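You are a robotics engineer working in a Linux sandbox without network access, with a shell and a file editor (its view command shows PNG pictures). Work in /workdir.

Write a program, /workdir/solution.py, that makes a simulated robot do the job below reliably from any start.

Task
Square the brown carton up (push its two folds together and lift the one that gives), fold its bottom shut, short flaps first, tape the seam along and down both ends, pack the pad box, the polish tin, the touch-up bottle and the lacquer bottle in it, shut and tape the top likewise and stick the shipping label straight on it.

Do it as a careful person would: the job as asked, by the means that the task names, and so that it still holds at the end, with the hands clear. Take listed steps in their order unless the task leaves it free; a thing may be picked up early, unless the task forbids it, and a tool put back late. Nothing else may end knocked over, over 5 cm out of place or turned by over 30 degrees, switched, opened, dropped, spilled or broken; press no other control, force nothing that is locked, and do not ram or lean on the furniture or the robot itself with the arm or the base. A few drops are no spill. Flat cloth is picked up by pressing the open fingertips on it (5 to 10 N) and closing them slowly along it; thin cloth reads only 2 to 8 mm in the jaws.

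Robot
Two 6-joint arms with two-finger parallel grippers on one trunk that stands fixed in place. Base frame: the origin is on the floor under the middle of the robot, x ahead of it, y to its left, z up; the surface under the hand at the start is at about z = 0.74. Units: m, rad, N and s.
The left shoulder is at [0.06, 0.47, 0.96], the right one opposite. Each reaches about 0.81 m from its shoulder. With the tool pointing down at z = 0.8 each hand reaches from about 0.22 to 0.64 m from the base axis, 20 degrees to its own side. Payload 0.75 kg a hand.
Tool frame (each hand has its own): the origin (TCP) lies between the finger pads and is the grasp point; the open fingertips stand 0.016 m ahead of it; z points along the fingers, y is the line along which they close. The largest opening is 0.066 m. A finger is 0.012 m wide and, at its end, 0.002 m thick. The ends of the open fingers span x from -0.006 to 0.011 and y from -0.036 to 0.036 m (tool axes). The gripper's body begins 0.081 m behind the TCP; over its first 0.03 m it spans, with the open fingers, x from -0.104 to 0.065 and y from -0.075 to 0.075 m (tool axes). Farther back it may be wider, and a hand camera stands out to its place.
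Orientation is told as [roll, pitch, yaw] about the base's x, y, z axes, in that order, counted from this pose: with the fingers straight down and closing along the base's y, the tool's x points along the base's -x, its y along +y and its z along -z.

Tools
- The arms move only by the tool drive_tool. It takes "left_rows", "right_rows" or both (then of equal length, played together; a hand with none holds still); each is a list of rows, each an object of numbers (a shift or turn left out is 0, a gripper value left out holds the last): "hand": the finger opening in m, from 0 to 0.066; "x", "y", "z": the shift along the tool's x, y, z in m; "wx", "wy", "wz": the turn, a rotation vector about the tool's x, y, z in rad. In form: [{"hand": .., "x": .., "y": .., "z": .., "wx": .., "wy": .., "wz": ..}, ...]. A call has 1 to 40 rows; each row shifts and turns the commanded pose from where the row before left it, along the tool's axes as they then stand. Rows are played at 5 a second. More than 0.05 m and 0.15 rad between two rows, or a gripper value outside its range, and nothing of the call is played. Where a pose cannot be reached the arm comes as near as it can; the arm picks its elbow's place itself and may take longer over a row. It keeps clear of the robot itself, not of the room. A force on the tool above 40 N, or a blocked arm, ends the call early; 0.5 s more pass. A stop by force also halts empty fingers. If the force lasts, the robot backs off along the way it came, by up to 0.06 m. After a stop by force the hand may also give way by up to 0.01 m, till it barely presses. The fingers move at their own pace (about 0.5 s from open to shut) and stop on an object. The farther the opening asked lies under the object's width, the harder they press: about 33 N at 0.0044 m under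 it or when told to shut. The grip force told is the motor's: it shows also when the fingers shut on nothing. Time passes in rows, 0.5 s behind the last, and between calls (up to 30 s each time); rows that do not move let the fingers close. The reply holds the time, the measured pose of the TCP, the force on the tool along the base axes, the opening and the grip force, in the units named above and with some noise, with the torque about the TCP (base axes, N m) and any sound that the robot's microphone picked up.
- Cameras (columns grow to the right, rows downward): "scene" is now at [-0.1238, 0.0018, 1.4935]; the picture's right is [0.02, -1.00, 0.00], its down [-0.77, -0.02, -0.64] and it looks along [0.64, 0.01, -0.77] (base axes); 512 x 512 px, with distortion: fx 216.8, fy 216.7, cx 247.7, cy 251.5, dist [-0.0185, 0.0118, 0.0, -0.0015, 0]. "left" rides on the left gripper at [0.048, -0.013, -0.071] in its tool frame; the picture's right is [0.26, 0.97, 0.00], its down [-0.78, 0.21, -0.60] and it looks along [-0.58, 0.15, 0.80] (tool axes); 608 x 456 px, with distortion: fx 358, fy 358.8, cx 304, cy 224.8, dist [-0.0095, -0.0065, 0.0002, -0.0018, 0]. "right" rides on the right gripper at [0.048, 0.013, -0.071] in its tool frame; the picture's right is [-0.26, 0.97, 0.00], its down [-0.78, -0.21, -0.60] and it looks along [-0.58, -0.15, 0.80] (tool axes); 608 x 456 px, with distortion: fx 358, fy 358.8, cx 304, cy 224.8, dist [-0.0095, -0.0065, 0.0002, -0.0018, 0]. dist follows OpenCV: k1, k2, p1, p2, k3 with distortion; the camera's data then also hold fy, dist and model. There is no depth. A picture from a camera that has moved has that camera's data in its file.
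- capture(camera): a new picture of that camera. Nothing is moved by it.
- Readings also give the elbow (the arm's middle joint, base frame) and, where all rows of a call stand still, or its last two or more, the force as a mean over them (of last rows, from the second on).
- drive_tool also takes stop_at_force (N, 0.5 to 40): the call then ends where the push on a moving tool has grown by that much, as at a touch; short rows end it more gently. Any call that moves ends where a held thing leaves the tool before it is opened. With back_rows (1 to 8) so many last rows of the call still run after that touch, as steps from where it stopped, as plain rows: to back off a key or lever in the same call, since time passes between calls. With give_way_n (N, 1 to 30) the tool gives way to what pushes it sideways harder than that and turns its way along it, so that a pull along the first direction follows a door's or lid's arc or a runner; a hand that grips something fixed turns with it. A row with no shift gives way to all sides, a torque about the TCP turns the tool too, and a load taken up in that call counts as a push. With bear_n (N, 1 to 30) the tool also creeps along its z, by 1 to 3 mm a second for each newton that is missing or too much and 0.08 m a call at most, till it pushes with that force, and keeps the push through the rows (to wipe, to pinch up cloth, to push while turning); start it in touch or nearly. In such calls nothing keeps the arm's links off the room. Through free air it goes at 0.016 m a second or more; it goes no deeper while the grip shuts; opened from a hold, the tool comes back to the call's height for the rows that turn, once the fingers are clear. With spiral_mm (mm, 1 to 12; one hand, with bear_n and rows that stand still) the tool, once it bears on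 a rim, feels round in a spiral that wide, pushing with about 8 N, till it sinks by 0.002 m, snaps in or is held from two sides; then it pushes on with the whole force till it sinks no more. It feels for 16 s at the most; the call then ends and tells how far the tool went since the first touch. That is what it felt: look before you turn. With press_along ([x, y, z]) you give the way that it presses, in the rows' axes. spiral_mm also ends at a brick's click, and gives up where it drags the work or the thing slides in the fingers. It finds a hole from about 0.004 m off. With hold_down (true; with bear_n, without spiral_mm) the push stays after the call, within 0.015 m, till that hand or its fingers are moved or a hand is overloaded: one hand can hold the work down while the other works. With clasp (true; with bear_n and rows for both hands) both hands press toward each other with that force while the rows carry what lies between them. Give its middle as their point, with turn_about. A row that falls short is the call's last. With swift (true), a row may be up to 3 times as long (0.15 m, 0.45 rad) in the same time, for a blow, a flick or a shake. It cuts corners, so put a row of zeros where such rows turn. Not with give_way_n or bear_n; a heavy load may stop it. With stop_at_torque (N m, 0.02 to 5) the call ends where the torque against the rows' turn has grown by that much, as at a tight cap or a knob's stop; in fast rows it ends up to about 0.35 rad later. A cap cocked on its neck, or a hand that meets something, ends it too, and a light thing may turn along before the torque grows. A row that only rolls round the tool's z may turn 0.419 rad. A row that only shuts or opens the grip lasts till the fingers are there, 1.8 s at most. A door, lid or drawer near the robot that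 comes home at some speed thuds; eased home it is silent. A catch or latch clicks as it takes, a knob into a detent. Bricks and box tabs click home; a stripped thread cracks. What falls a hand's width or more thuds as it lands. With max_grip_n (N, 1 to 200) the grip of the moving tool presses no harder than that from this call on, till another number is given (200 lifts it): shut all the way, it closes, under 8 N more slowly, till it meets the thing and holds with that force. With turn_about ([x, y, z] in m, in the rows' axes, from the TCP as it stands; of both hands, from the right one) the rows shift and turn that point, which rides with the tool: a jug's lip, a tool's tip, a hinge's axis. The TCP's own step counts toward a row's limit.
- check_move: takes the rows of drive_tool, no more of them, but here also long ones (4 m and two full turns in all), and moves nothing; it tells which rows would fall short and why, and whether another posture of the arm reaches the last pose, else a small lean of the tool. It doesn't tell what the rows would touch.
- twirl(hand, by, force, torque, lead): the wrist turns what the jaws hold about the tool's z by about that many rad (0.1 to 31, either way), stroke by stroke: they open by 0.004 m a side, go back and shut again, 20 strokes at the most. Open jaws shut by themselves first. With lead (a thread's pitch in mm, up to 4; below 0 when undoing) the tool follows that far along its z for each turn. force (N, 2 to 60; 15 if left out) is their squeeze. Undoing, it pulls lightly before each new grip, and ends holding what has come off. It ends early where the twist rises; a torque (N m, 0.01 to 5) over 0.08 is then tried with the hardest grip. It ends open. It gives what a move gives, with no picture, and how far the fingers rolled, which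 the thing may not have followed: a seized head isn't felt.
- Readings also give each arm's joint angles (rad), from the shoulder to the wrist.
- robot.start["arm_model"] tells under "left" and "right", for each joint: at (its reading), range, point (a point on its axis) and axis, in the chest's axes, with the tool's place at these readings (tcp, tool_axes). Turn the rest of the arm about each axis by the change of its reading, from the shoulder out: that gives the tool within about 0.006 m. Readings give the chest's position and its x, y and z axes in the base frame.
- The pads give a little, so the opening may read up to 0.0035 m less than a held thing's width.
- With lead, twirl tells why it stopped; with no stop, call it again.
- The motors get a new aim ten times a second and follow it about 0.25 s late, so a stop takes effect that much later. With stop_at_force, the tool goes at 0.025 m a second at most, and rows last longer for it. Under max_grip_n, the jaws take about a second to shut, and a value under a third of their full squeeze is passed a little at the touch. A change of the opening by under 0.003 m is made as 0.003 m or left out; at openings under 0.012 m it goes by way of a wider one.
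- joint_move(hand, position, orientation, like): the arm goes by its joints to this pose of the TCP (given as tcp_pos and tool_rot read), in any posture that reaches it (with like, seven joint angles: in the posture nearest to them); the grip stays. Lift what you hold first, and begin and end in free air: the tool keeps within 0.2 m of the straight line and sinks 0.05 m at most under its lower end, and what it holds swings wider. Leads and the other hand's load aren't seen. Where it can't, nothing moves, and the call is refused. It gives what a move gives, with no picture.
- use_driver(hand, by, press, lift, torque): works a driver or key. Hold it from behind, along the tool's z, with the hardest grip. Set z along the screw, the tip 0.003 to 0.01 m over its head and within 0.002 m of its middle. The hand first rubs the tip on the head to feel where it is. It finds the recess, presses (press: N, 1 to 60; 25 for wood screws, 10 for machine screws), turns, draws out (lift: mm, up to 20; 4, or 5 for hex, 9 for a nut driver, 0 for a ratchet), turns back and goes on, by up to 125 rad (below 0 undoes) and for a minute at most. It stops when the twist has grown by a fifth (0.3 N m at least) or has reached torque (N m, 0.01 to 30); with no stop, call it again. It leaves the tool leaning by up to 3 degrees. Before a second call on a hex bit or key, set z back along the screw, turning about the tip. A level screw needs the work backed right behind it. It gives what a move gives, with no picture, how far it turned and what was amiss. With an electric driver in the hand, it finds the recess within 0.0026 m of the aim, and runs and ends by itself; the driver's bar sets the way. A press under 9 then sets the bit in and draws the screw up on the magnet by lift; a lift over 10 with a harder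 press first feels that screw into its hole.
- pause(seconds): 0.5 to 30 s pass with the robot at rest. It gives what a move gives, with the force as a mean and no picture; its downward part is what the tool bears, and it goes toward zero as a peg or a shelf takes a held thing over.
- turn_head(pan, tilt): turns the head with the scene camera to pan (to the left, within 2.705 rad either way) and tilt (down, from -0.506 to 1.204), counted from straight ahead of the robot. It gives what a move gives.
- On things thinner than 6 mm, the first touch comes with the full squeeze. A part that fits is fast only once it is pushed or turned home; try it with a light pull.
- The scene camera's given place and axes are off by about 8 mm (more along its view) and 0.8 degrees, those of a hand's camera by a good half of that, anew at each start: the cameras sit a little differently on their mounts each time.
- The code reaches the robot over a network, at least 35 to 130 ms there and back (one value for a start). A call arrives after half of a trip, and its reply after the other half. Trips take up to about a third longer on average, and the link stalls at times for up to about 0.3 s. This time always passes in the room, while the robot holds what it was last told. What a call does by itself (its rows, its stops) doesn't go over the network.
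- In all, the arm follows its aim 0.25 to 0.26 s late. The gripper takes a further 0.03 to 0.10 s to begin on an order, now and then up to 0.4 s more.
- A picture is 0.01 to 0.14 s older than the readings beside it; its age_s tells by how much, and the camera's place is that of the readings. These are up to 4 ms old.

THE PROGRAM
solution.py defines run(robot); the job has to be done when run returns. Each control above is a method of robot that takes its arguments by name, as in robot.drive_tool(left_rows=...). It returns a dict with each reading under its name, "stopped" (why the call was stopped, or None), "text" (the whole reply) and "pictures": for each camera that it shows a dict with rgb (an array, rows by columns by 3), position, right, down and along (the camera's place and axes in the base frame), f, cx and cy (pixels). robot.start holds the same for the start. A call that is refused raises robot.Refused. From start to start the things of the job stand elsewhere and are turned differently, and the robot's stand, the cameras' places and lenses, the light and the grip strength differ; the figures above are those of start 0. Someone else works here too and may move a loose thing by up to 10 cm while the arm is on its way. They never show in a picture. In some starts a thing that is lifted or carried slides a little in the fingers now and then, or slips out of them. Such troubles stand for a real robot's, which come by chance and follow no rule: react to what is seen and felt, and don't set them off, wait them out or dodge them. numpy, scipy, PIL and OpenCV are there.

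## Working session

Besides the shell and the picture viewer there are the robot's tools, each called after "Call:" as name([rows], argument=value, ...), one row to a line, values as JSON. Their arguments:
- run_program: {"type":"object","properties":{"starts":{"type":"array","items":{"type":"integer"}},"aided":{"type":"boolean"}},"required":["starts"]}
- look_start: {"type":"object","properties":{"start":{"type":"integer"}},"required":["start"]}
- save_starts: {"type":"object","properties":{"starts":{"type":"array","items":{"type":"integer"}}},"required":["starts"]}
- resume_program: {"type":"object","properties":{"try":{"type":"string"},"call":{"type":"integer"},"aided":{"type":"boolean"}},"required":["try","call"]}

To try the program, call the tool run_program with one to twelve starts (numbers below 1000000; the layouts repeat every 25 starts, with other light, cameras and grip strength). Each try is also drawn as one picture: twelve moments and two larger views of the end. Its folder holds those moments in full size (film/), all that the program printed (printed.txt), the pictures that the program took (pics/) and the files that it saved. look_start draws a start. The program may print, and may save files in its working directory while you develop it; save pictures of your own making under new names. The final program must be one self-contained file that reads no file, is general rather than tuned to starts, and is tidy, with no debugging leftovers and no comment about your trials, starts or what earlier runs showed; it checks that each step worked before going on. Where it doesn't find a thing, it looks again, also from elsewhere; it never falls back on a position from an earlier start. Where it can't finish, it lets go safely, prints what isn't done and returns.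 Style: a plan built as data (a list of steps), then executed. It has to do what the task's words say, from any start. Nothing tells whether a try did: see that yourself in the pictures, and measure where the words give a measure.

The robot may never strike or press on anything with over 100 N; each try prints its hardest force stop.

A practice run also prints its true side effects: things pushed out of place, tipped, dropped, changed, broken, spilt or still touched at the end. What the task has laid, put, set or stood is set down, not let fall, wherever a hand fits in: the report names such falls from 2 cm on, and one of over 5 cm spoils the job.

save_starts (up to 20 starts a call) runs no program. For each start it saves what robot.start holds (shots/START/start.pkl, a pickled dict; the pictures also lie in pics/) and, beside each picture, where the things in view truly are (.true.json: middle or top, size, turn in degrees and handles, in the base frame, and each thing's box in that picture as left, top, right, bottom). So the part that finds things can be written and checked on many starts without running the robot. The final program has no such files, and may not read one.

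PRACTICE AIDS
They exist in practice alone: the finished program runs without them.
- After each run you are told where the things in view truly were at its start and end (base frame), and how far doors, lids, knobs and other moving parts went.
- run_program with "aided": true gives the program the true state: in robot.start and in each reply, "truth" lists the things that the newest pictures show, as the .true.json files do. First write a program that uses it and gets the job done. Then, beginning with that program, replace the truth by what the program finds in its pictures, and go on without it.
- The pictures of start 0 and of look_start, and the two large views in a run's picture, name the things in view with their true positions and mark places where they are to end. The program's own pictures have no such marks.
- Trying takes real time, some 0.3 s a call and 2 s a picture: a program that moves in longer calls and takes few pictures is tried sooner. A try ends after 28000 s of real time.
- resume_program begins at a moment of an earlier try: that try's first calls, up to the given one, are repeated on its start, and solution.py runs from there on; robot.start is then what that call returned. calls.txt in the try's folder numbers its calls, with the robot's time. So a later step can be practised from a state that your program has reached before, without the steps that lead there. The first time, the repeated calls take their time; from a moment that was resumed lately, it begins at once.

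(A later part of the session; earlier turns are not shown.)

Call:
run_program(starts=[100,101,102,103,104,105,106,107,108,109,110,111])

```text
start 100: the program ran to its end; ended at 1707 s after 853 calls; force stops 0; side effects: none; picture: runs/092_start100/film.png
truly, at the start (base frame, m): pad box middle [0.515, -0.037, 0.754], turned 75.0 degrees; brown carton inside top [0.252, 0.095, 0.813], turned -79.0 degrees; polish tin middle [0.538, -0.177, 0.753], turned 131.0 degrees; touch-up bottle middle [0.37, -0.224, 0.777], turned 67.0 degrees; lacquer bottle middle [0.519, 0.082, 0.777], turned 141.0 degrees; shipping label middle [0.554, 0.186, 0.815], turned -81.0 degrees; brown carton back wall middle [0.322, -0.035, 0.751], turned to 178.0 degrees (shut 90.0, open 0.0); brown carton left top flap middle [0.371, 0.148, 0.748], turned to 0.0 degrees (shut 90.0, open 0.0); brown carton back top flap middle [0.406, -0.018, 0.751], turned to 0.0 degrees (shut 90.0, open 0.0); brown carton back bottom flap middle [0.237, -0.051, 0.751], turned to 0.0 degrees (shut 90.0, open 0.0); brown carton front top flap middle [0.38, 0.119, 0.742], turned to 0.0 degrees (shut 90.0, open 0.0); brown carton left wall middle [0.29, 0.133, 0.748], turned to 2.0 degrees (shut 90.0, open 0.0); red tape gun middle [0.474, 0.363, 0.769], turned 9.0 degrees; brown carton left bottom flap middle [0.209, 0.117, 0.748], turned to 0.0 degrees (shut 90.0, open 0.0); label feeder middle [0.592, 0.192, 0.777], turned -81.0 degrees; brown carton front bottom flap middle [0.211, 0.087, 0.742], turned to 0.0 degrees (shut 90.0, open 0.0)
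truly, at the end (base frame, m): brown carton middle [0.437, -0.093, 0.792], turned -93.0 degrees; shipping label middle [0.383, -0.093, 0.845], turned 177.0 degrees; brown carton right top flap middle [0.36, -0.158, 0.839], turned to 90.0 degrees (shut 90.0, open 0.0); brown carton right wall middle [0.359, -0.193, 0.792], turned to 87.6 degrees (shut 90.0, open 0.0); red tape gun middle [0.483, 0.366, 0.769], turned 8.0 degrees; brown carton back top flap middle [0.329, -0.092, 0.843], turned to 90.3 degrees (shut 90.0, open 0.0); brown carton front top flap middle [0.401, -0.091, 0.843], turned to 90.3 degrees (shut 90.0, open 0.0); brown carton back wall middle [0.293, -0.09, 0.792], turned to 92.4 degrees (shut 90.0, open 0.0)
truly, parts that move: brown carton back wall turns from 90 (shut) to 0 (open) degrees: 178 at the start, 45 to 178 on the way, 92.4 at the end; brown carton left top flap turns from 90 (shut) to 0 (open) degrees: 0 at the start, 0 to 148.1 on the way, 90 at the end; brown carton back top flap turns from 90 (shut) to 0 (open) degrees: 0 at the start, -81.7 to 90.3 on the way, 90.3 at the end; brown carton back bottom flap turns from 90 (shut) to 0 (open) degrees: 0 at the start, -53 to 90.4 on the way, 90 at the end; brown carton front top flap turns from 90 (shut) to 0 (open) degrees: 0 at the start, -84.1 to 90.4 on the way, 90.3 at the end; brown carton left wall turns from 90 (shut) to 0 (open) degrees: 2 at the start, 2 to 135 on the way, 87.6 at the end; brown carton left bottom flap turns from 90 (shut) to 0 (open) degrees: 0 at the start, 0 to 148.8 on the way, 89.7 at the end; brown carton front bottom flap turns from 90 (shut) to 0 (open) degrees: 0 at the start, -49.7 to 90.3 on the way, 90 at the end
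The carton is packed, taped and labelled.

start 101: the program ran to its end; ended at 1765 s after 915 calls; force stops 0; side effects: none; picture: runs/092_start101/film.png
truly, at the start (base frame, m): brown carton middle [0.363, 0.145, 0.742], turned -90.0 degrees; pad box middle [0.604, 0.056, 0.754], turned 46.0 degrees; brown carton inside top [0.318, 0.145, 0.813], turned -90.0 degrees; polish tin middle [0.437, -0.235, 0.753], turned 12.0 degrees; touch-up bottle middle [0.598, -0.302, 0.777], turned -30.0 degrees; lacquer bottle middle [0.612, -0.198, 0.777], turned -174.0 degrees; shipping label middle [0.576, 0.24, 0.815], turned -90.0 degrees; brown carton back wall middle [0.363, 0.005, 0.751], turned to 178.0 degrees (shut 90.0, open 0.0); brown carton back bottom flap middle [0.277, 0.005, 0.751], turned to 0.0 degrees (shut 90.0, open 0.0); brown carton left bottom flap middle [0.281, 0.175, 0.748], turned to 0.0 degrees (shut 90.0, open 0.0); brown carton left wall middle [0.363, 0.175, 0.748], turned to 2.0 degrees (shut 90.0, open 0.0); brown carton front bottom flap middle [0.277, 0.145, 0.742], turned to 0.0 degrees (shut 90.0, open 0.0); brown carton back top flap middle [0.449, 0.005, 0.751], turned to 0.0 degrees (shut 90.0, open 0.0); brown carton left top flap middle [0.445, 0.175, 0.748], turned to 0.0 degrees (shut 90.0, open 0.0); brown carton front top flap middle [0.449, 0.145, 0.742], turned to 0.0 degrees (shut 90.0, open 0.0); red tape gun middle [0.407, 0.384, 0.769], turned 2.0 degrees
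truly, at the end (base frame, m): brown carton middle [0.435, -0.068, 0.792], turned -92.0 degrees; shipping label middle [0.384, -0.068, 0.845], turned 178.0 degrees; red tape gun middle [0.434, 0.382, 0.769], turned 1.0 degrees; brown carton right top flap middle [0.36, -0.134, 0.839], turned to 90.2 degrees (shut 90.0, open 0.0); brown carton right wall middle [0.36, -0.169, 0.792], turned to 88.1 degrees (shut 90.0, open 0.0); brown carton back top flap middle [0.327, -0.068, 0.843], turned to 90.2 degrees (shut 90.0, open 0.0); brown carton front top flap middle [0.4, -0.067, 0.843], turned to 90.3 degrees (shut 90.0, open 0.0); brown carton back wall middle [0.292, -0.067, 0.792], turned to 91.9 degrees (shut 90.0, open 0.0)
truly, parts that move: brown carton back wall turns from 90 (shut) to 0 (open) degrees: 178 at the start, 45 to 178 on the way, 91.9 at the end; brown carton back bottom flap turns from 90 (shut) to 0 (open) degrees: 0 at the start, -49.7 to 90.4 on the way, 90 at the end; brown carton left bottom flap turns from 90 (shut) to 0 (open) degrees: 0 at the start, 0 to 149.3 on the way, 89.7 at the end; brown carton left wall turns from 90 (shut) to 0 (open) degrees: 2 at the start, 2 to 135 on the way, 88.1 at the end; brown carton front bottom flap turns from 90 (shut) to 0 (open) degrees: 0 at the start, -50 to 90.4 on the way, 90 at the end; brown carton back top flap turns from 90 (shut) to 0 (open) degrees: 0 at the start, -86 to 90.3 on the way, 90.2 at the end; brown carton left top flap turns from 90 (shut) to 0 (open) degrees: 0 at the start, 0 to 148.5 on the way, 90 at the end; brown carton front top flap turns from 90 (shut) to 0 (open) degrees: 0 at the start, -79.7 to 90.4 on the way, 90.3 at the end
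The carton is packed, taped and labelled.

start 102: the program ran to its end; ended at 1702 s after 860 calls; force stops 0; side effects: none; picture: runs/092_start102/film.png
truly, at the start (base frame, m): brown carton middle [0.359, 0.084, 0.742], turned -109.0 degrees; pad box middle [0.601, -0.129, 0.754], turned -170.0 degrees; brown carton inside top [0.317, 0.098, 0.813], turned -109.0 degrees; polish tin middle [0.481, -0.236, 0.753], turned 7.0 degrees; touch-up bottle middle [0.594, -0.033, 0.777], turned 13.0 degrees; lacquer bottle middle [0.526, -0.047, 0.777], turned -132.0 degrees; shipping label middle [0.578, 0.234, 0.815], turned -75.0 degrees; brown carton back wall middle [0.313, -0.048, 0.751], turned to 178.0 degrees (shut 90.0, open 0.0); brown carton back bottom flap middle [0.232, -0.02, 0.751], turned to 0.0 degrees (shut 90.0, open 0.0); brown carton left bottom flap middle [0.292, 0.139, 0.748], turned to 0.0 degrees (shut 90.0, open 0.0); brown carton front bottom flap middle [0.278, 0.112, 0.742], turned to 0.0 degrees (shut 90.0, open 0.0); brown carton back top flap middle [0.395, -0.077, 0.751], turned to 0.0 degrees (shut 90.0, open 0.0); brown carton left wall middle [0.369, 0.112, 0.748], turned to 2.0 degrees (shut 90.0, open 0.0); brown carton left top flap middle [0.447, 0.085, 0.748], turned to 0.0 degrees (shut 90.0, open 0.0); brown carton front top flap middle [0.441, 0.055, 0.742], turned to 0.0 degrees (shut 90.0, open 0.0)
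truly, at the end (base frame, m): brown carton middle [0.434, -0.07, 0.792], turned -92.0 degrees; shipping label middle [0.388, -0.072, 0.845], turned 178.0 degrees; red tape gun middle [0.42, 0.419, 0.769], turned -3.0 degrees; brown carton right top flap middle [0.359, -0.136, 0.839], turned to 90.0 degrees (shut 90.0, open 0.0); brown carton right wall middle [0.358, -0.172, 0.792], turned to 87.6 degrees (shut 90.0, open 0.0); brown carton back top flap middle [0.326, -0.072, 0.843], turned to 90.3 degrees (shut 90.0, open 0.0); brown carton front top flap middle [0.399, -0.069, 0.843], turned to 90.3 degrees (shut 90.0, open 0.0); brown carton back wall middle [0.291, -0.07, 0.792], turned to 92.4 degrees (shut 90.0, open 0.0)
truly, parts that move: brown carton back wall turns from 90 (shut) to 0 (open) degrees: 178 at the start, 45 to 178 on the way, 92.4 at the end; brown carton back bottom flap turns from 90 (shut) to 0 (open) degrees: 0 at the start, -47.6 to 90.4 on the way, 90 at the end; brown carton left bottom flap turns from 90 (shut) to 0 (open) degrees: 0 at the start, 0 to 148.9 on the way, 89.7 at the end; brown carton front bottom flap turns from 90 (shut) to 0 (open) degrees: 0 at the start, -50.2 to 90.3 on the way, 90 at the end; brown carton back top flap turns from 90 (shut) to 0 (open) degrees: 0 at the start, -86.5 to 90.3 on the way, 90.3 at the end; brown carton left wall turns from 90 (shut) to 0 (open) degrees: 2 at the start, 2 to 135 on the way, 87.6 at the end; brown carton left top flap turns from 90 (shut) to 0 (open) degrees: 0 at the start, 0 to 148.1 on the way, 90 at the end; brown carton front top flap turns from 90 (shut) to 0 (open) degrees: 0 at the start, -82.1 to 90.4 on the way, 90.3 at the end
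The carton is packed, taped and labelled.

start 103: the program ran to its end; ended at 1797 s after 958 calls; force stops 0; side effects: none; picture: runs/092_start103/film.png
truly, at the start (base frame, m): brown carton middle [0.418, 0.171, 0.742], turned -76.0 degrees; pad box middle [0.621, 0.196, 0.754], turned -136.0 degrees; brown carton inside top [0.375, 0.161, 0.813], turned -76.0 degrees; polish tin middle [0.641, -0.115, 0.753], turned -149.0 degrees; touch-up bottle middle [0.629, 0.12, 0.777], turned 172.0 degrees; lacquer bottle middle [0.725, 0.236, 0.777], turned 172.0 degrees; shipping label middle [0.603, 0.339, 0.815], turned -78.0 degrees; brown carton back bottom flap middle [0.367, 0.015, 0.751], turned to 0.0 degrees (shut 90.0, open 0.0); brown carton back wall middle [0.451, 0.035, 0.751], turned to 178.0 degrees (shut 90.0, open 0.0); brown carton front bottom flap middle [0.334, 0.151, 0.742], turned to 0.0 degrees (shut 90.0, open 0.0); brown carton back top flap middle [0.535, 0.056, 0.751], turned to 0.0 degrees (shut 90.0, open 0.0); brown carton left bottom flap middle [0.331, 0.181, 0.748], turned to 0.0 degrees (shut 90.0, open 0.0); brown carton left wall middle [0.411, 0.2, 0.748], turned to 2.0 degrees (shut 90.0, open 0.0); brown carton left top flap middle [0.491, 0.22, 0.748], turned to 0.0 degrees (shut 90.0, open 0.0); brown carton front top flap middle [0.502, 0.192, 0.742], turned to 0.0 degrees (shut 90.0, open 0.0); label feeder middle [0.64, 0.347, 0.777], turned -78.0 degrees
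truly, at the end (base frame, m): brown carton middle [0.439, -0.069, 0.792], turned -92.0 degrees; shipping label middle [0.386, -0.072, 0.845], turned 178.0 degrees; red tape gun middle [0.44, 0.525, 0.769], turned -4.0 degrees; brown carton right top flap middle [0.363, -0.136, 0.839], turned to 90.1 degrees (shut 90.0, open 0.0); brown carton right wall middle [0.363, -0.171, 0.792], turned to 87.8 degrees (shut 90.0, open 0.0); brown carton back top flap middle [0.331, -0.071, 0.843], turned to 90.2 degrees (shut 90.0, open 0.0); brown carton front top flap middle [0.403, -0.068, 0.843], turned to 90.3 degrees (shut 90.0, open 0.0); brown carton back wall middle [0.295, -0.07, 0.792], turned to 92.2 degrees (shut 90.0, open 0.0); label feeder middle [0.64, 0.347, 0.777], turned -78.0 degrees
truly, parts that move: brown carton back bottom flap turns from 90 (shut) to 0 (open) degrees: 0 at the start, -48.5 to 90.4 on the way, 90 at the end; brown carton back wall turns from 90 (shut) to 0 (open) degrees: 178 at the start, 45.2 to 178 on the way, 92.2 at the end; brown carton front bottom flap turns from 90 (shut) to 0 (open) degrees: 0 at the start, -48.2 to 90.3 on the way, 90 at the end; brown carton back top flap turns from 90 (shut) to 0 (open) degrees: 0 at the start, -81.5 to 90.3 on the way, 90.2 at the end; brown carton left bottom flap turns from 90 (shut) to 0 (open) degrees: 0 at the start, 0 to 148.5 on the way, 89.7 at the end; brown carton left wall turns from 90 (shut) to 0 (open) degrees: 2 at the start, 2 to 134.8 on the way, 87.8 at the end; brown carton left top flap turns from 90 (shut) to 0 (open) degrees: 0 at the start, 0 to 148.4 on the way, 90 at the end; brown carton front top flap turns from 90 (shut) to 0 (open) degrees: 0 at the start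, -81.1 to 90.4 on the way, 90.3 at the end
Trying to set the goods aside: the fingers missed the polish tin.
The carton is packed, taped and labelled.

start 104: the program ran to its end; ended at 1682 s after 873 calls; force stops 0; side effects: none; picture: runs/092_start104/film.png
truly, at the start (base frame, m): brown carton middle [0.421, 0.178, 0.742], turned -88.0 degrees; pad box middle [0.663, 0.112, 0.754], turned 16.0 degrees; brown carton inside top [0.376, 0.176, 0.813], turned -88.0 degrees; polish tin middle [0.466, -0.13, 0.753], turned 111.0 degrees; touch-up bottle middle [0.584, -0.066, 0.777], turned 57.0 degrees; lacquer bottle middle [0.611, -0.223, 0.777], turned -180.0 degrees; shipping label middle [0.643, 0.222, 0.815], turned -72.0 degrees; brown carton left bottom flap middle [0.337, 0.205, 0.748], turned to 0.0 degrees (shut 90.0, open 0.0); brown carton front bottom flap middle [0.335, 0.175, 0.742], turned to 0.0 degrees (shut 90.0, open 0.0); brown carton left wall middle [0.42, 0.208, 0.748], turned to 2.0 degrees (shut 90.0, open 0.0); brown carton back bottom flap middle [0.34, 0.035, 0.751], turned to 0.0 degrees (shut 90.0, open 0.0); brown carton back wall middle [0.426, 0.038, 0.751], turned to 178.0 degrees (shut 90.0, open 0.0); brown carton left top flap middle [0.502, 0.211, 0.748], turned to 0.0 degrees (shut 90.0, open 0.0); brown carton front top flap middle [0.507, 0.181, 0.742], turned to 0.0 degrees (shut 90.0, open 0.0); brown carton back top flap middle [0.512, 0.041, 0.751], turned to 0.0 degrees (shut 90.0, open 0.0); red tape gun middle [0.43, 0.409, 0.769], turned -5.0 degrees
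truly, at the end (base frame, m): brown carton middle [0.441, -0.066, 0.792], turned -92.0 degrees; shipping label middle [0.391, -0.069, 0.845], turned 178.0 degrees; red tape gun middle [0.443, 0.409, 0.769], turned -3.0 degrees; brown carton right top flap middle [0.365, -0.132, 0.839], turned to 90.0 degrees (shut 90.0, open 0.0); brown carton right wall middle [0.365, -0.167, 0.792], turned to 87.6 degrees (shut 90.0, open 0.0); brown carton back top flap middle [0.333, -0.067, 0.843], turned to 90.3 degrees (shut 90.0, open 0.0); brown carton front top flap middle [0.405, -0.064, 0.843], turned to 90.3 degrees (shut 90.0, open 0.0); brown carton back wall middle [0.297, -0.066, 0.792], turned to 92.4 degrees (shut 90.0, open 0.0)
truly, parts that move: brown carton left bottom flap turns from 90 (shut) to 0 (open) degrees: 0 at the start, 0 to 148.7 on the way, 89.7 at the end; brown carton front bottom flap turns from 90 (shut) to 0 (open) degrees: 0 at the start, -47.8 to 90.3 on the way, 90 at the end; brown carton left wall turns from 90 (shut) to 0 (open) degrees: 2 at the start, 2 to 135 on the way, 87.6 at the end; brown carton back bottom flap turns from 90 (shut) to 0 (open) degrees: 0 at the start, -47.6 to 90.4 on the way, 90 at the end; brown carton back wall turns from 90 (shut) to 0 (open) degrees: 178 at the start, 45 to 178 on the way, 92.4 at the end; brown carton left top flap turns from 90 (shut) to 0 (open) degrees: 0 at the start, 0 to 148.5 on the way, 90 at the end; brown carton front top flap turns from 90 (shut) to 0 (open) degrees: 0 at the start, -80.3 to 90.4 on the way, 90.3 at the end; brown carton back top flap turns from 90 (shut) to 0 (open) degrees: 0 at the start, -82.5 to 90.3 on the way, 90.3 at the end
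The carton is packed, taped and labelled.

start 105: the program ran to its end; ended at 1732 s after 888 calls; force stops 0; side effects: none; picture: runs/092_start105/film.png
truly, at the start (base frame, m): brown carton middle [0.362, 0.088, 0.742], turned -111.0 degrees; pad box middle [0.567, 0.01, 0.754], turned -117.0 degrees; brown carton inside top [0.32, 0.104, 0.813], turned -111.0 degrees; polish tin middle [0.484, -0.112, 0.753], turned -166.0 degrees; touch-up bottle middle [0.558, 0.118, 0.777], turned 62.0 degrees; lacquer bottle middle [0.498, -0.198, 0.777], turned -92.0 degrees; shipping label middle [0.544, 0.239, 0.815], turned -92.0 degrees; red tape gun middle [0.407, 0.384, 0.769], turned 2.0 degrees; brown carton left bottom flap middle [0.296, 0.146, 0.748], turned to 0.0 degrees (shut 90.0, open 0.0); brown carton back wall middle [0.312, -0.042, 0.751], turned to 178.0 degrees (shut 90.0, open 0.0); brown carton left wall middle [0.373, 0.116, 0.748], turned to 2.0 degrees (shut 90.0, open 0.0); brown carton back top flap middle [0.393, -0.073, 0.751], turned to 0.0 degrees (shut 90.0, open 0.0); brown carton front bottom flap middle [0.281, 0.119, 0.742], turned to 0.0 degrees (shut 90.0, open 0.0); brown carton back bottom flap middle [0.231, -0.011, 0.751], turned to 0.0 degrees (shut 90.0, open 0.0); brown carton left top flap middle [0.45, 0.087, 0.748], turned to 0.0 degrees (shut 90.0, open 0.0); label feeder middle [0.582, 0.237, 0.777], turned -92.0 degrees
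truly, at the end (base frame, m): brown carton middle [0.432, -0.069, 0.792], turned -92.0 degrees; shipping label middle [0.379, -0.071, 0.845], turned 178.0 degrees; red tape gun middle [0.416, 0.383, 0.769], turned 2.0 degrees; brown carton right top flap middle [0.357, -0.136, 0.839], turned to 90.0 degrees (shut 90.0, open 0.0); brown carton right wall middle [0.357, -0.172, 0.792], turned to 87.5 degrees (shut 90.0, open 0.0); brown carton back top flap middle [0.324, -0.071, 0.843], turned to 90.2 degrees (shut 90.0, open 0.0); brown carton front top flap middle [0.397, -0.068, 0.843], turned to 90.3 degrees (shut 90.0, open 0.0); brown carton back wall middle [0.289, -0.07, 0.792], turned to 92.5 degrees (shut 90.0, open 0.0); label feeder middle [0.582, 0.237, 0.777], turned -92.0 degrees
truly, parts that move: brown carton left bottom flap turns from 90 (shut) to 0 (open) degrees: 0 at the start, 0 to 148.9 on the way, 89.7 at the end; brown carton back wall turns from 90 (shut) to 0 (open) degrees: 178 at the start, 45.2 to 178 on the way, 92.5 at the end; brown carton left wall turns from 90 (shut) to 0 (open) degrees: 2 at the start, 2 to 134.8 on the way, 87.5 at the end; brown carton back top flap turns from 90 (shut) to 0 (open) degrees: 0 at the start, -82 to 90.3 on the way, 90.2 at the end; brown carton front bottom flap turns from 90 (shut) to 0 (open) degrees: 0 at the start, -48.9 to 90.3 on the way, 90 at the end; brown carton back bottom flap turns from 90 (shut) to 0 (open) degrees: 0 at the start, -49.2 to 90.4 on the way, 90 at the end; brown carton left top flap turns from 90 (shut) to 0 (open) degrees: 0 at the start, 0 to 148 on the way, 90 at the end; brown carton front top flap turns from 90 (shut) to 0 (open) degrees: 0 at the start, -82.8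 to 90.4 on the way, 90.3 at the end
The carton is packed, taped and labelled.

start 106: the program ran to its end; ended at 1761 s after 917 calls; force stops 0; side effects: none; picture: runs/092_start106/film.png
truly, at the start (base frame, m): brown carton middle [0.295, 0.073, 0.742], turned -77.0 degrees; pad box middle [0.577, -0.075, 0.754], turned -78.0 degrees; brown carton inside top [0.252, 0.062, 0.813], turned -77.0 degrees; polish tin middle [0.518, -0.169, 0.753], turned 170.0 degrees; touch-up bottle middle [0.585, -0.263, 0.777], turned -125.0 degrees; lacquer bottle middle [0.496, -0.049, 0.777], turned -3.0 degrees; shipping label middle [0.537, 0.104, 0.815], turned -78.0 degrees; brown carton left wall middle [0.288, 0.102, 0.748], turned to 2.0 degrees (shut 90.0, open 0.0); brown carton left top flap middle [0.369, 0.121, 0.748], turned to 0.0 degrees (shut 90.0, open 0.0); brown carton front top flap middle [0.379, 0.093, 0.742], turned to 0.0 degrees (shut 90.0, open 0.0); brown carton left bottom flap middle [0.208, 0.083, 0.748], turned to 0.0 degrees (shut 90.0, open 0.0); brown carton front bottom flap middle [0.211, 0.053, 0.742], turned to 0.0 degrees (shut 90.0, open 0.0); brown carton back wall middle [0.328, -0.063, 0.751], turned to 178.0 degrees (shut 90.0, open 0.0); brown carton back bottom flap middle [0.244, -0.083, 0.751], turned to 0.0 degrees (shut 90.0, open 0.0); brown carton back top flap middle [0.412, -0.043, 0.751], turned to 0.0 degrees (shut 90.0, open 0.0); label feeder middle [0.574, 0.111, 0.777], turned -78.0 degrees
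truly, at the end (base frame, m): brown carton middle [0.434, -0.146, 0.792], turned -92.0 degrees; shipping label middle [0.383, -0.147, 0.845], turned 178.0 degrees; brown carton right top flap middle [0.358, -0.213, 0.839], turned to 90.3 degrees (shut 90.0, open 0.0); brown carton right wall middle [0.358, -0.248, 0.792], turned to 87.6 degrees (shut 90.0, open 0.0); brown carton back top flap middle [0.326, -0.148, 0.843], turned to 90.3 degrees (shut 90.0, open 0.0); brown carton front top flap middle [0.398, -0.145, 0.843], turned to 90.3 degrees (shut 90.0, open 0.0); brown carton back wall middle [0.29, -0.146, 0.792], turned to 92.4 degrees (shut 90.0, open 0.0); red tape gun middle [0.526, 0.347, 0.769], turned -5.0 degrees; brown carton left top flap middle [0.366, -0.08, 0.839], turned to 90.2 degrees (shut 90.0, open 0.0)
truly, parts that move: brown carton left wall turns from 90 (shut) to 0 (open) degrees: 2 at the start, 2 to 135 on the way, 87.6 at the end; brown carton left top flap turns from 90 (shut) to 0 (open) degrees: 0 at the start, 0 to 148.5 on the way, 90.2 at the end; brown carton front top flap turns from 90 (shut) to 0 (open) degrees: 0 at the start, -81.6 to 90.4 on the way, 90.3 at the end; brown carton left bottom flap turns from 90 (shut) to 0 (open) degrees: 0 at the start, 0 to 148.4 on the way, 89.7 at the end; brown carton front bottom flap turns from 90 (shut) to 0 (open) degrees: 0 at the start, -51.4 to 90.3 on the way, 90 at the end; brown carton back wall turns from 90 (shut) to 0 (open) degrees: 178 at the start, 45 to 178 on the way, 92.4 at the end; brown carton back bottom flap turns from 90 (shut) to 0 (open) degrees: 0 at the start, -49.5 to 90.4 on the way, 90 at the end; brown carton back top flap turns from 90 (shut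) to 0 (open) degrees: 0 at the start, -86.1 to 90.4 on the way, 90.3 at the end
Trying to square the carton up: the fold does not give.
Trying to pack the polish tin: the polish tin is not where it was.
The carton is packed, taped and labelled.

start 107: the program ran to its end; ended at 1758 s after 1052 calls; force stops 0; side effects: polish tin was let fall 3 cm into its place; picture: runs/092_start107/film.png
truly, at the start (base frame, m): pad box middle [0.614, -0.124, 0.754], turned 127.0 degrees; brown carton inside top [0.23, 0.119, 0.813], turned -59.0 degrees; polish tin middle [0.425, -0.23, 0.753], turned 91.0 degrees; touch-up bottle middle [0.42, -0.126, 0.777], turned 38.0 degrees; lacquer bottle middle [0.625, 0.095, 0.777], turned -42.0 degrees; shipping label middle [0.523, 0.243, 0.815], turned -67.0 degrees; brown carton left top flap middle [0.325, 0.21, 0.748], turned to 0.0 degrees (shut 90.0, open 0.0); brown carton front top flap middle [0.343, 0.186, 0.742], turned to 0.0 degrees (shut 90.0, open 0.0); brown carton left wall middle [0.254, 0.168, 0.748], turned to 2.0 degrees (shut 90.0, open 0.0); brown carton back bottom flap middle [0.266, -0.022, 0.751], turned to 0.0 degrees (shut 90.0, open 0.0); brown carton back wall middle [0.34, 0.021, 0.751], turned to 178.0 degrees (shut 90.0, open 0.0); brown carton back top flap middle [0.414, 0.065, 0.751], turned to 0.0 degrees (shut 90.0, open 0.0); label feeder middle [0.558, 0.258, 0.777], turned -67.0 degrees; brown carton left bottom flap middle [0.183, 0.126, 0.748], turned to 0.0 degrees (shut 90.0, open 0.0); red tape gun middle [0.408, 0.432, 0.769], turned 6.0 degrees
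truly, at the end (base frame, m): brown carton middle [0.401, -0.045, 0.792], turned -137.0 degrees; pad box middle [0.377, 0.032, 0.761], turned -137.0 degrees; brown carton inside top [0.352, 0.007, 0.748], turned -137.0 degrees; polish tin middle [0.556, -0.5, 0.766], turned 12.0 degrees; touch-up bottle middle [0.534, -0.603, 0.777], turned -18.0 degrees; lacquer bottle middle [0.431, -0.8, 0.777], turned -171.0 degrees; shipping label middle [0.523, 0.243, 0.815], turned -67.0 degrees; red tape gun middle [0.409, 0.432, 0.769], turned 6.0 degrees; brown carton back top flap middle [0.281, 0.074, 0.868], turned to -46.1 degrees (shut 90.0, open 0.0); brown carton right top flap middle [0.275, -0.065, 0.875], turned to 0.0 degrees (shut 90.0, open 0.0); brown carton left top flap middle [0.423, 0.075, 0.875], turned to 0.4 degrees (shut 90.0, open 0.0); brown carton front top flap middle [0.419, -0.064, 0.867], turned to -47.0 degrees (shut 90.0, open 0.0); label feeder middle [0.558, 0.258, 0.777], turned -67.0 degrees; brown carton right wall middle [0.275, -0.064, 0.792], turned to 87.6 degrees (shut 90.0, open 0.0)
truly, parts that move: brown carton left top flap turns from 90 (shut) to 0 (open) degrees: 0 at the start, 0 to 0.4 on the way, 0.4 at the end; brown carton front top flap turns from 90 (shut) to 0 (open) degrees: 0 at the start, -83.1 to 1.9 on the way, -47 at the end; brown carton left wall turns from 90 (shut) to 0 (open) degrees: 2 at the start, 2 to 134.4 on the way, 87.6 at the end; brown carton back bottom flap turns from 90 (shut) to 0 (open) degrees: 0 at the start, -48.6 to 90.4 on the way, 90.2 at the end; brown carton back wall turns from 90 (shut) to 0 (open) degrees: 178 at the start, 45.6 to 178 on the way, 92.4 at the end; brown carton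 back top flap turns from 90 (shut) to 0 (open) degrees: 0 at the start, -80.6 to 3 on the way, -46.1 at the end; brown carton left bottom flap turns from 90 (shut) to 0 (open) degrees: 0 at the start, 0 to 148.8 on the way, 89.9 at the end; brown carton front bottom flap turns from 90 (shut) to 0 (open) degrees: 0 at the start, -46.8 to 90.3 on the way, 90.1 at the end
Trying to pack the polish tin: stopped in row 1 (right hand): the held thing left the tool; the commanded pose is now the measured one.
Trying to pack the polish tin: the polish tin is not to be seen.
Trying to pack the polish tin: the polish tin is not to be seen.
Trying to pack the polish tin: the polish tin is not to be seen.
Not done: pack the polish tin; pack the touch-up bottle; pack the lacquer bottle; fold the top's short flaps; fold the top's long flaps; tape the top; stick the label on; put the tape gun back; take the hands away

start 108: the program ran to its end; ended at 1813 s after 934 calls; force stops 0; side effects: none; picture: runs/092_start108/film.png
truly, at the start (base frame, m): brown carton middle [0.363, 0.145, 0.742], turned -90.0 degrees; pad box middle [0.485, -0.175, 0.754], turned -108.0 degrees; brown carton inside top [0.318, 0.145, 0.813], turned -90.0 degrees; polish tin middle [0.621, -0.092, 0.753], turned -137.0 degrees; touch-up bottle middle [0.55, -0.187, 0.777], turned -20.0 degrees; lacquer bottle middle [0.66, 0.127, 0.777], turned 110.0 degrees; shipping label middle [0.576, 0.24, 0.815], turned -90.0 degrees; red tape gun middle [0.406, 0.384, 0.769], turned 2.0 degrees; brown carton left wall middle [0.363, 0.175, 0.748], turned to 2.0 degrees (shut 90.0, open 0.0); brown carton left top flap middle [0.445, 0.175, 0.748], turned to 0.0 degrees (shut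 90.0, open 0.0); brown carton left bottom flap middle [0.28, 0.175, 0.748], turned to 0.0 degrees (shut 90.0, open 0.0); brown carton front top flap middle [0.449, 0.145, 0.742], turned to 0.0 degrees (shut 90.0, open 0.0); label feeder middle [0.614, 0.24, 0.777], turned -90.0 degrees; brown carton front bottom flap middle [0.277, 0.145, 0.742], turned to 0.0 degrees (shut 90.0, open 0.0); brown carton back wall middle [0.363, 0.005, 0.751], turned to 178.0 degrees (shut 90.0, open 0.0); brown carton back top flap middle [0.449, 0.005, 0.751], turned to 0.0 degrees (shut 90.0, open 0.0)
truly, at the end (base frame, m): brown carton middle [0.433, -0.068, 0.792], turned -91.0 degrees; shipping label middle [0.385, -0.068, 0.845], turned 179.0 degrees; red tape gun middle [0.41, 0.383, 0.769], turned 1.0 degrees; brown carton right top flap middle [0.36, -0.134, 0.839], turned to 90.6 degrees (shut 90.0, open 0.0); brown carton right wall middle [0.36, -0.169, 0.792], turned to 89.5 degrees (shut 90.0, open 0.0); brown carton back top flap middle [0.325, -0.067, 0.843], turned to 90.3 degrees (shut 90.0, open 0.0); brown carton front top flap middle [0.398, -0.068, 0.843], turned to 90.4 degrees (shut 90.0, open 0.0); brown carton back wall middle [0.29, -0.067, 0.792], turned to 90.5 degrees (shut 90.0, open 0.0)
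truly, parts that move: brown carton left wall turns from 90 (shut) to 0 (open) degrees: 2 at the start, 2 to 135 on the way, 89.5 at the end; brown carton left top flap turns from 90 (shut) to 0 (open) degrees: 0 at the start, 0 to 149.2 on the way, 90.7 at the end; brown carton left bottom flap turns from 90 (shut) to 0 (open) degrees: 0 at the start, 0 to 149.1 on the way, 89.7 at the end; brown carton front top flap turns from 90 (shut) to 0 (open) degrees: 0 at the start, -85 to 90.4 on the way, 90.4 at the end; brown carton front bottom flap turns from 90 (shut) to 0 (open) degrees: 0 at the start, -52.3 to 90.4 on the way, 90 at the end; brown carton back wall turns from 90 (shut) to 0 (open) degrees: 178 at the start, 45 to 178 on the way, 90.5 at the end; brown carton back top flap turns from 90 (shut) to 0 (open) degrees: 0 at the start, -89.7 to 90.4 on the way, 90.3 at the end; brown carton back bottom flap turns from 90 (shut) to 0 (open) degrees: 0 at the start, -59.1 to 90.4 on the way, 90 at the end
Trying to set the goods aside: a hand fell short.
Trying to set the goods aside: a hand fell short.
The carton is packed, taped and labelled.

start 109: the program ran to its end; ended at 1649 s after 874 calls; force stops 0; side effects: none; picture: runs/092_start109/film.png
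truly, at the start (base frame, m): brown carton middle [0.363, 0.045, 0.742], turned -90.0 degrees; pad box middle [0.415, -0.254, 0.754], turned -169.0 degrees; brown carton inside top [0.318, 0.045, 0.813], turned -90.0 degrees; polish tin middle [0.618, -0.268, 0.753], turned -21.0 degrees; touch-up bottle middle [0.598, -0.117, 0.777], turned -131.0 degrees; lacquer bottle middle [0.521, -0.298, 0.777], turned 28.0 degrees; shipping label middle [0.576, 0.14, 0.815], turned -90.0 degrees; brown carton left wall middle [0.363, 0.075, 0.748], turned to 2.0 degrees (shut 90.0, open 0.0); brown carton left bottom flap middle [0.281, 0.075, 0.748], turned to 0.0 degrees (shut 90.0, open 0.0); brown carton front bottom flap middle [0.277, 0.045, 0.742], turned to 0.0 degrees (shut 90.0, open 0.0); brown carton left top flap middle [0.445, 0.075, 0.748], turned to 0.0 degrees (shut 90.0, open 0.0); brown carton front top flap middle [0.449, 0.045, 0.742], turned to 0.0 degrees (shut 90.0, open 0.0); brown carton back wall middle [0.363, -0.095, 0.751], turned to 178.0 degrees (shut 90.0, open 0.0); brown carton back bottom flap middle [0.277, -0.095, 0.751], turned to 0.0 degrees (shut 90.0, open 0.0); brown carton back top flap middle [0.449, -0.095, 0.751], turned to 0.0 degrees (shut 90.0, open 0.0); brown carton right wall middle [0.363, -0.125, 0.744], turned to 2.0 degrees (shut 90.0, open 0.0)
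truly, at the end (base frame, m): brown carton middle [0.433, -0.116, 0.792], turned -92.0 degrees; shipping label middle [0.38, -0.118, 0.845], turned 178.0 degrees; brown carton right top flap middle [0.358, -0.183, 0.839], turned to 90.4 degrees (shut 90.0, open 0.0); brown carton right wall middle [0.358, -0.219, 0.792], turned to 87.6 degrees (shut 90.0, open 0.0); red tape gun middle [0.411, 0.279, 0.769], turned 0.0 degrees; brown carton back top flap middle [0.325, -0.118, 0.843], turned to 90.3 degrees (shut 90.0, open 0.0); brown carton front top flap middle [0.398, -0.115, 0.843], turned to 90.3 degrees (shut 90.0, open 0.0); brown carton back wall middle [0.29, -0.117, 0.792], turned to 92.4 degrees (shut 90.0, open 0.0); brown carton left top flap middle [0.365, -0.051, 0.839], turned to 90.0 degrees (shut 90.0, open 0.0)
truly, parts that move: brown carton left wall turns from 90 (shut) to 0 (open) degrees: 2 at the start, 2 to 134.8 on the way, 87.6 at the end; brown carton left bottom flap turns from 90 (shut) to 0 (open) degrees: 0 at the start, 0 to 148 on the way, 89.7 at the end; brown carton front bottom flap turns from 90 (shut) to 0 (open) degrees: 0 at the start, -47.8 to 90.3 on the way, 90 at the end; brown carton left top flap turns from 90 (shut) to 0 (open) degrees: 0 at the start, 0 to 148 on the way, 90 at the end; brown carton front top flap turns from 90 (shut) to 0 (open) degrees: 0 at the start, -81.3 to 90.4 on the way, 90.3 at the end; brown carton back wall turns from 90 (shut) to 0 (open) degrees: 178 at the start, 45.2 to 178 on the way, 92.4 at the end; brown carton back bottom flap turns from 90 (shut) to 0 (open) degrees: 0 at the start, -51.2 to 90.4 on the way, 90 at the end; brown carton back top flap turns from 90 (shut) to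 0 (open) degrees: 0 at the start, -86.3 to 90.4 on the way, 90.3 at the end
Trying to pack the pad box: the fingers missed the pad box.
The carton is packed, taped and labelled.

start 110: the program ran to its end; ended at 1741 s after 875 calls; force stops 1, the hardest at 40 N; side effects: none; picture: runs/092_start110/film.png
truly, at the start (base frame, m): brown carton middle [0.363, 0.145, 0.742], turned -90.0 degrees; pad box middle [0.396, -0.124, 0.754], turned 180.0 degrees; brown carton inside top [0.318, 0.145, 0.813], turned -90.0 degrees; polish tin middle [0.572, 0.136, 0.753], turned -1.0 degrees; touch-up bottle middle [0.575, -0.301, 0.777], turned 51.0 degrees; lacquer bottle middle [0.537, -0.132, 0.777], turned -23.0 degrees; shipping label middle [0.576, 0.24, 0.815], turned -90.0 degrees; brown carton left wall middle [0.363, 0.175, 0.748], turned to 2.0 degrees (shut 90.0, open 0.0); brown carton left top flap middle [0.445, 0.175, 0.748], turned to 0.0 degrees (shut 90.0, open 0.0); red tape gun middle [0.407, 0.384, 0.769], turned 2.0 degrees; brown carton front top flap middle [0.449, 0.145, 0.742], turned to 0.0 degrees (shut 90.0, open 0.0); brown carton left bottom flap middle [0.281, 0.175, 0.748], turned to 0.0 degrees (shut 90.0, open 0.0); brown carton front bottom flap middle [0.277, 0.145, 0.742], turned to 0.0 degrees (shut 90.0, open 0.0); brown carton back wall middle [0.363, 0.005, 0.751], turned to 178.0 degrees (shut 90.0, open 0.0); brown carton back bottom flap middle [0.277, 0.005, 0.751], turned to 0.0 degrees (shut 90.0, open 0.0); label feeder middle [0.614, 0.24, 0.777], turned -90.0 degrees
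truly, at the end (base frame, m): brown carton middle [0.437, -0.075, 0.792], turned -93.0 degrees; shipping label middle [0.386, -0.077, 0.845], turned 177.0 degrees; red tape gun middle [0.41, 0.386, 0.769], turned 2.0 degrees; brown carton right top flap middle [0.36, -0.139, 0.839], turned to 90.1 degrees (shut 90.0, open 0.0); brown carton right wall middle [0.359, -0.175, 0.792], turned to 87.9 degrees (shut 90.0, open 0.0); brown carton back top flap middle [0.329, -0.074, 0.843], turned to 90.3 degrees (shut 90.0, open 0.0); brown carton front top flap middle [0.401, -0.073, 0.843], turned to 90.3 degrees (shut 90.0, open 0.0); brown carton back wall middle [0.293, -0.072, 0.792], turned to 92.1 degrees (shut 90.0, open 0.0)
truly, parts that move: brown carton left wall turns from 90 (shut) to 0 (open) degrees: 2 at the start, 2 to 135 on the way, 87.9 at the end; brown carton left top flap turns from 90 (shut) to 0 (open) degrees: 0 at the start, 0 to 148.5 on the way, 90 at the end; brown carton front top flap turns from 90 (shut) to 0 (open) degrees: 0 at the start, -87.8 to 90.4 on the way, 90.3 at the end; brown carton left bottom flap turns from 90 (shut) to 0 (open) degrees: 0 at the start, 0 to 148.8 on the way, 89.7 at the end; brown carton front bottom flap turns from 90 (shut) to 0 (open) degrees: 0 at the start, -50.1 to 90.3 on the way, 90 at the end; brown carton back wall turns from 90 (shut) to 0 (open) degrees: 178 at the start, 45 to 178 on the way, 92.1 at the end; brown carton back bottom flap turns from 90 (shut) to 0 (open) degrees: 0 at the start, -51.6 to 90.4 on the way, 90 at the end; brown carton back top flap turns from 90 (shut) to 0 (open) degrees: 0 at the start, -85.6 to 90.3 on the way, 90.3 at the end
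Trying to square the carton up: stopped in row 5 (right hand): the force on the tool passed its limit at 40 N (the readings are from after the stop); the commanded pose is now the measured one.
The carton is packed, taped and labelled.

start 111: the program ran to its end; ended at 1614 s after 834 calls; force stops 0; side effects: none; picture: runs/092_start111/film.png
truly, at the start (base frame, m): brown carton middle [0.363, 0.045, 0.742], turned -90.0 degrees; pad box middle [0.567, -0.039, 0.754], turned 166.0 degrees; brown carton inside top [0.318, 0.045, 0.813], turned -90.0 degrees; polish tin middle [0.637, -0.178, 0.753], turned 14.0 degrees; touch-up bottle middle [0.448, -0.248, 0.777], turned 166.0 degrees; lacquer bottle middle [0.532, -0.292, 0.777], turned -30.0 degrees; shipping label middle [0.576, 0.14, 0.815], turned -90.0 degrees; brown carton left wall middle [0.363, 0.075, 0.748], turned to 2.0 degrees (shut 90.0, open 0.0); brown carton left bottom flap middle [0.281, 0.075, 0.748], turned to 0.0 degrees (shut 90.0, open 0.0); brown carton front bottom flap middle [0.277, 0.045, 0.742], turned to 0.0 degrees (shut 90.0, open 0.0); brown carton left top flap middle [0.445, 0.075, 0.748], turned to 0.0 degrees (shut 90.0, open 0.0); brown carton front top flap middle [0.449, 0.045, 0.742], turned to 0.0 degrees (shut 90.0, open 0.0); red tape gun middle [0.407, 0.284, 0.769], turned 2.0 degrees; brown carton back wall middle [0.363, -0.095, 0.751], turned to 178.0 degrees (shut 90.0, open 0.0); brown carton back bottom flap middle [0.277, -0.095, 0.751], turned to 0.0 degrees (shut 90.0, open 0.0); brown carton back top flap middle [0.449, -0.095, 0.751], turned to 0.0 degrees (shut 90.0, open 0.0)
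truly, at the end (base frame, m): brown carton middle [0.443, -0.126, 0.792], turned -91.0 degrees; shipping label middle [0.393, -0.128, 0.845], turned 180.0 degrees; brown carton right top flap middle [0.37, -0.192, 0.839], turned to 90.9 degrees (shut 90.0, open 0.0); brown carton right wall middle [0.37, -0.228, 0.792], turned to 89.4 degrees (shut 90.0, open 0.0); red tape gun middle [0.407, 0.282, 0.769], turned 2.0 degrees; brown carton back top flap middle [0.335, -0.126, 0.843], turned to 90.2 degrees (shut 90.0, open 0.0); brown carton front top flap middle [0.407, -0.126, 0.843], turned to 90.4 degrees (shut 90.0, open 0.0); brown carton back wall middle [0.299, -0.125, 0.792], turned to 90.6 degrees (shut 90.0, open 0.0); brown carton left top flap middle [0.372, -0.06, 0.838], turned to 91.1 degrees (shut 90.0, open 0.0)
truly, parts that move: brown carton left wall turns from 90 (shut) to 0 (open) degrees: 2 at the start, 2 to 135 on the way, 89.4 at the end; brown carton left bottom flap turns from 90 (shut) to 0 (open) degrees: 0 at the start, 0 to 149 on the way, 89.7 at the end; brown carton front bottom flap turns from 90 (shut) to 0 (open) degrees: 0 at the start, -49.6 to 90.3 on the way, 90 at the end; brown carton left top flap turns from 90 (shut) to 0 (open) degrees: 0 at the start, 0 to 149 on the way, 91.1 at the end; brown carton front top flap turns from 90 (shut) to 0 (open) degrees: 0 at the start, -81.5 to 90.5 on the way, 90.4 at the end; brown carton back wall turns from 90 (shut) to 0 (open) degrees: 178 at the start, 45 to 178 on the way, 90.6 at the end; brown carton back bottom flap turns from 90 (shut) to 0 (open) degrees: 0 at the start, -47.6 to 90.4 on the way, 90 at the end; brown carton back top flap turns from 90 (shut) to 0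 (open) degrees: 0 at the start, -84.7 to 90.3 on the way, 90.2 at the end
The carton is packed, taped and labelled.
```

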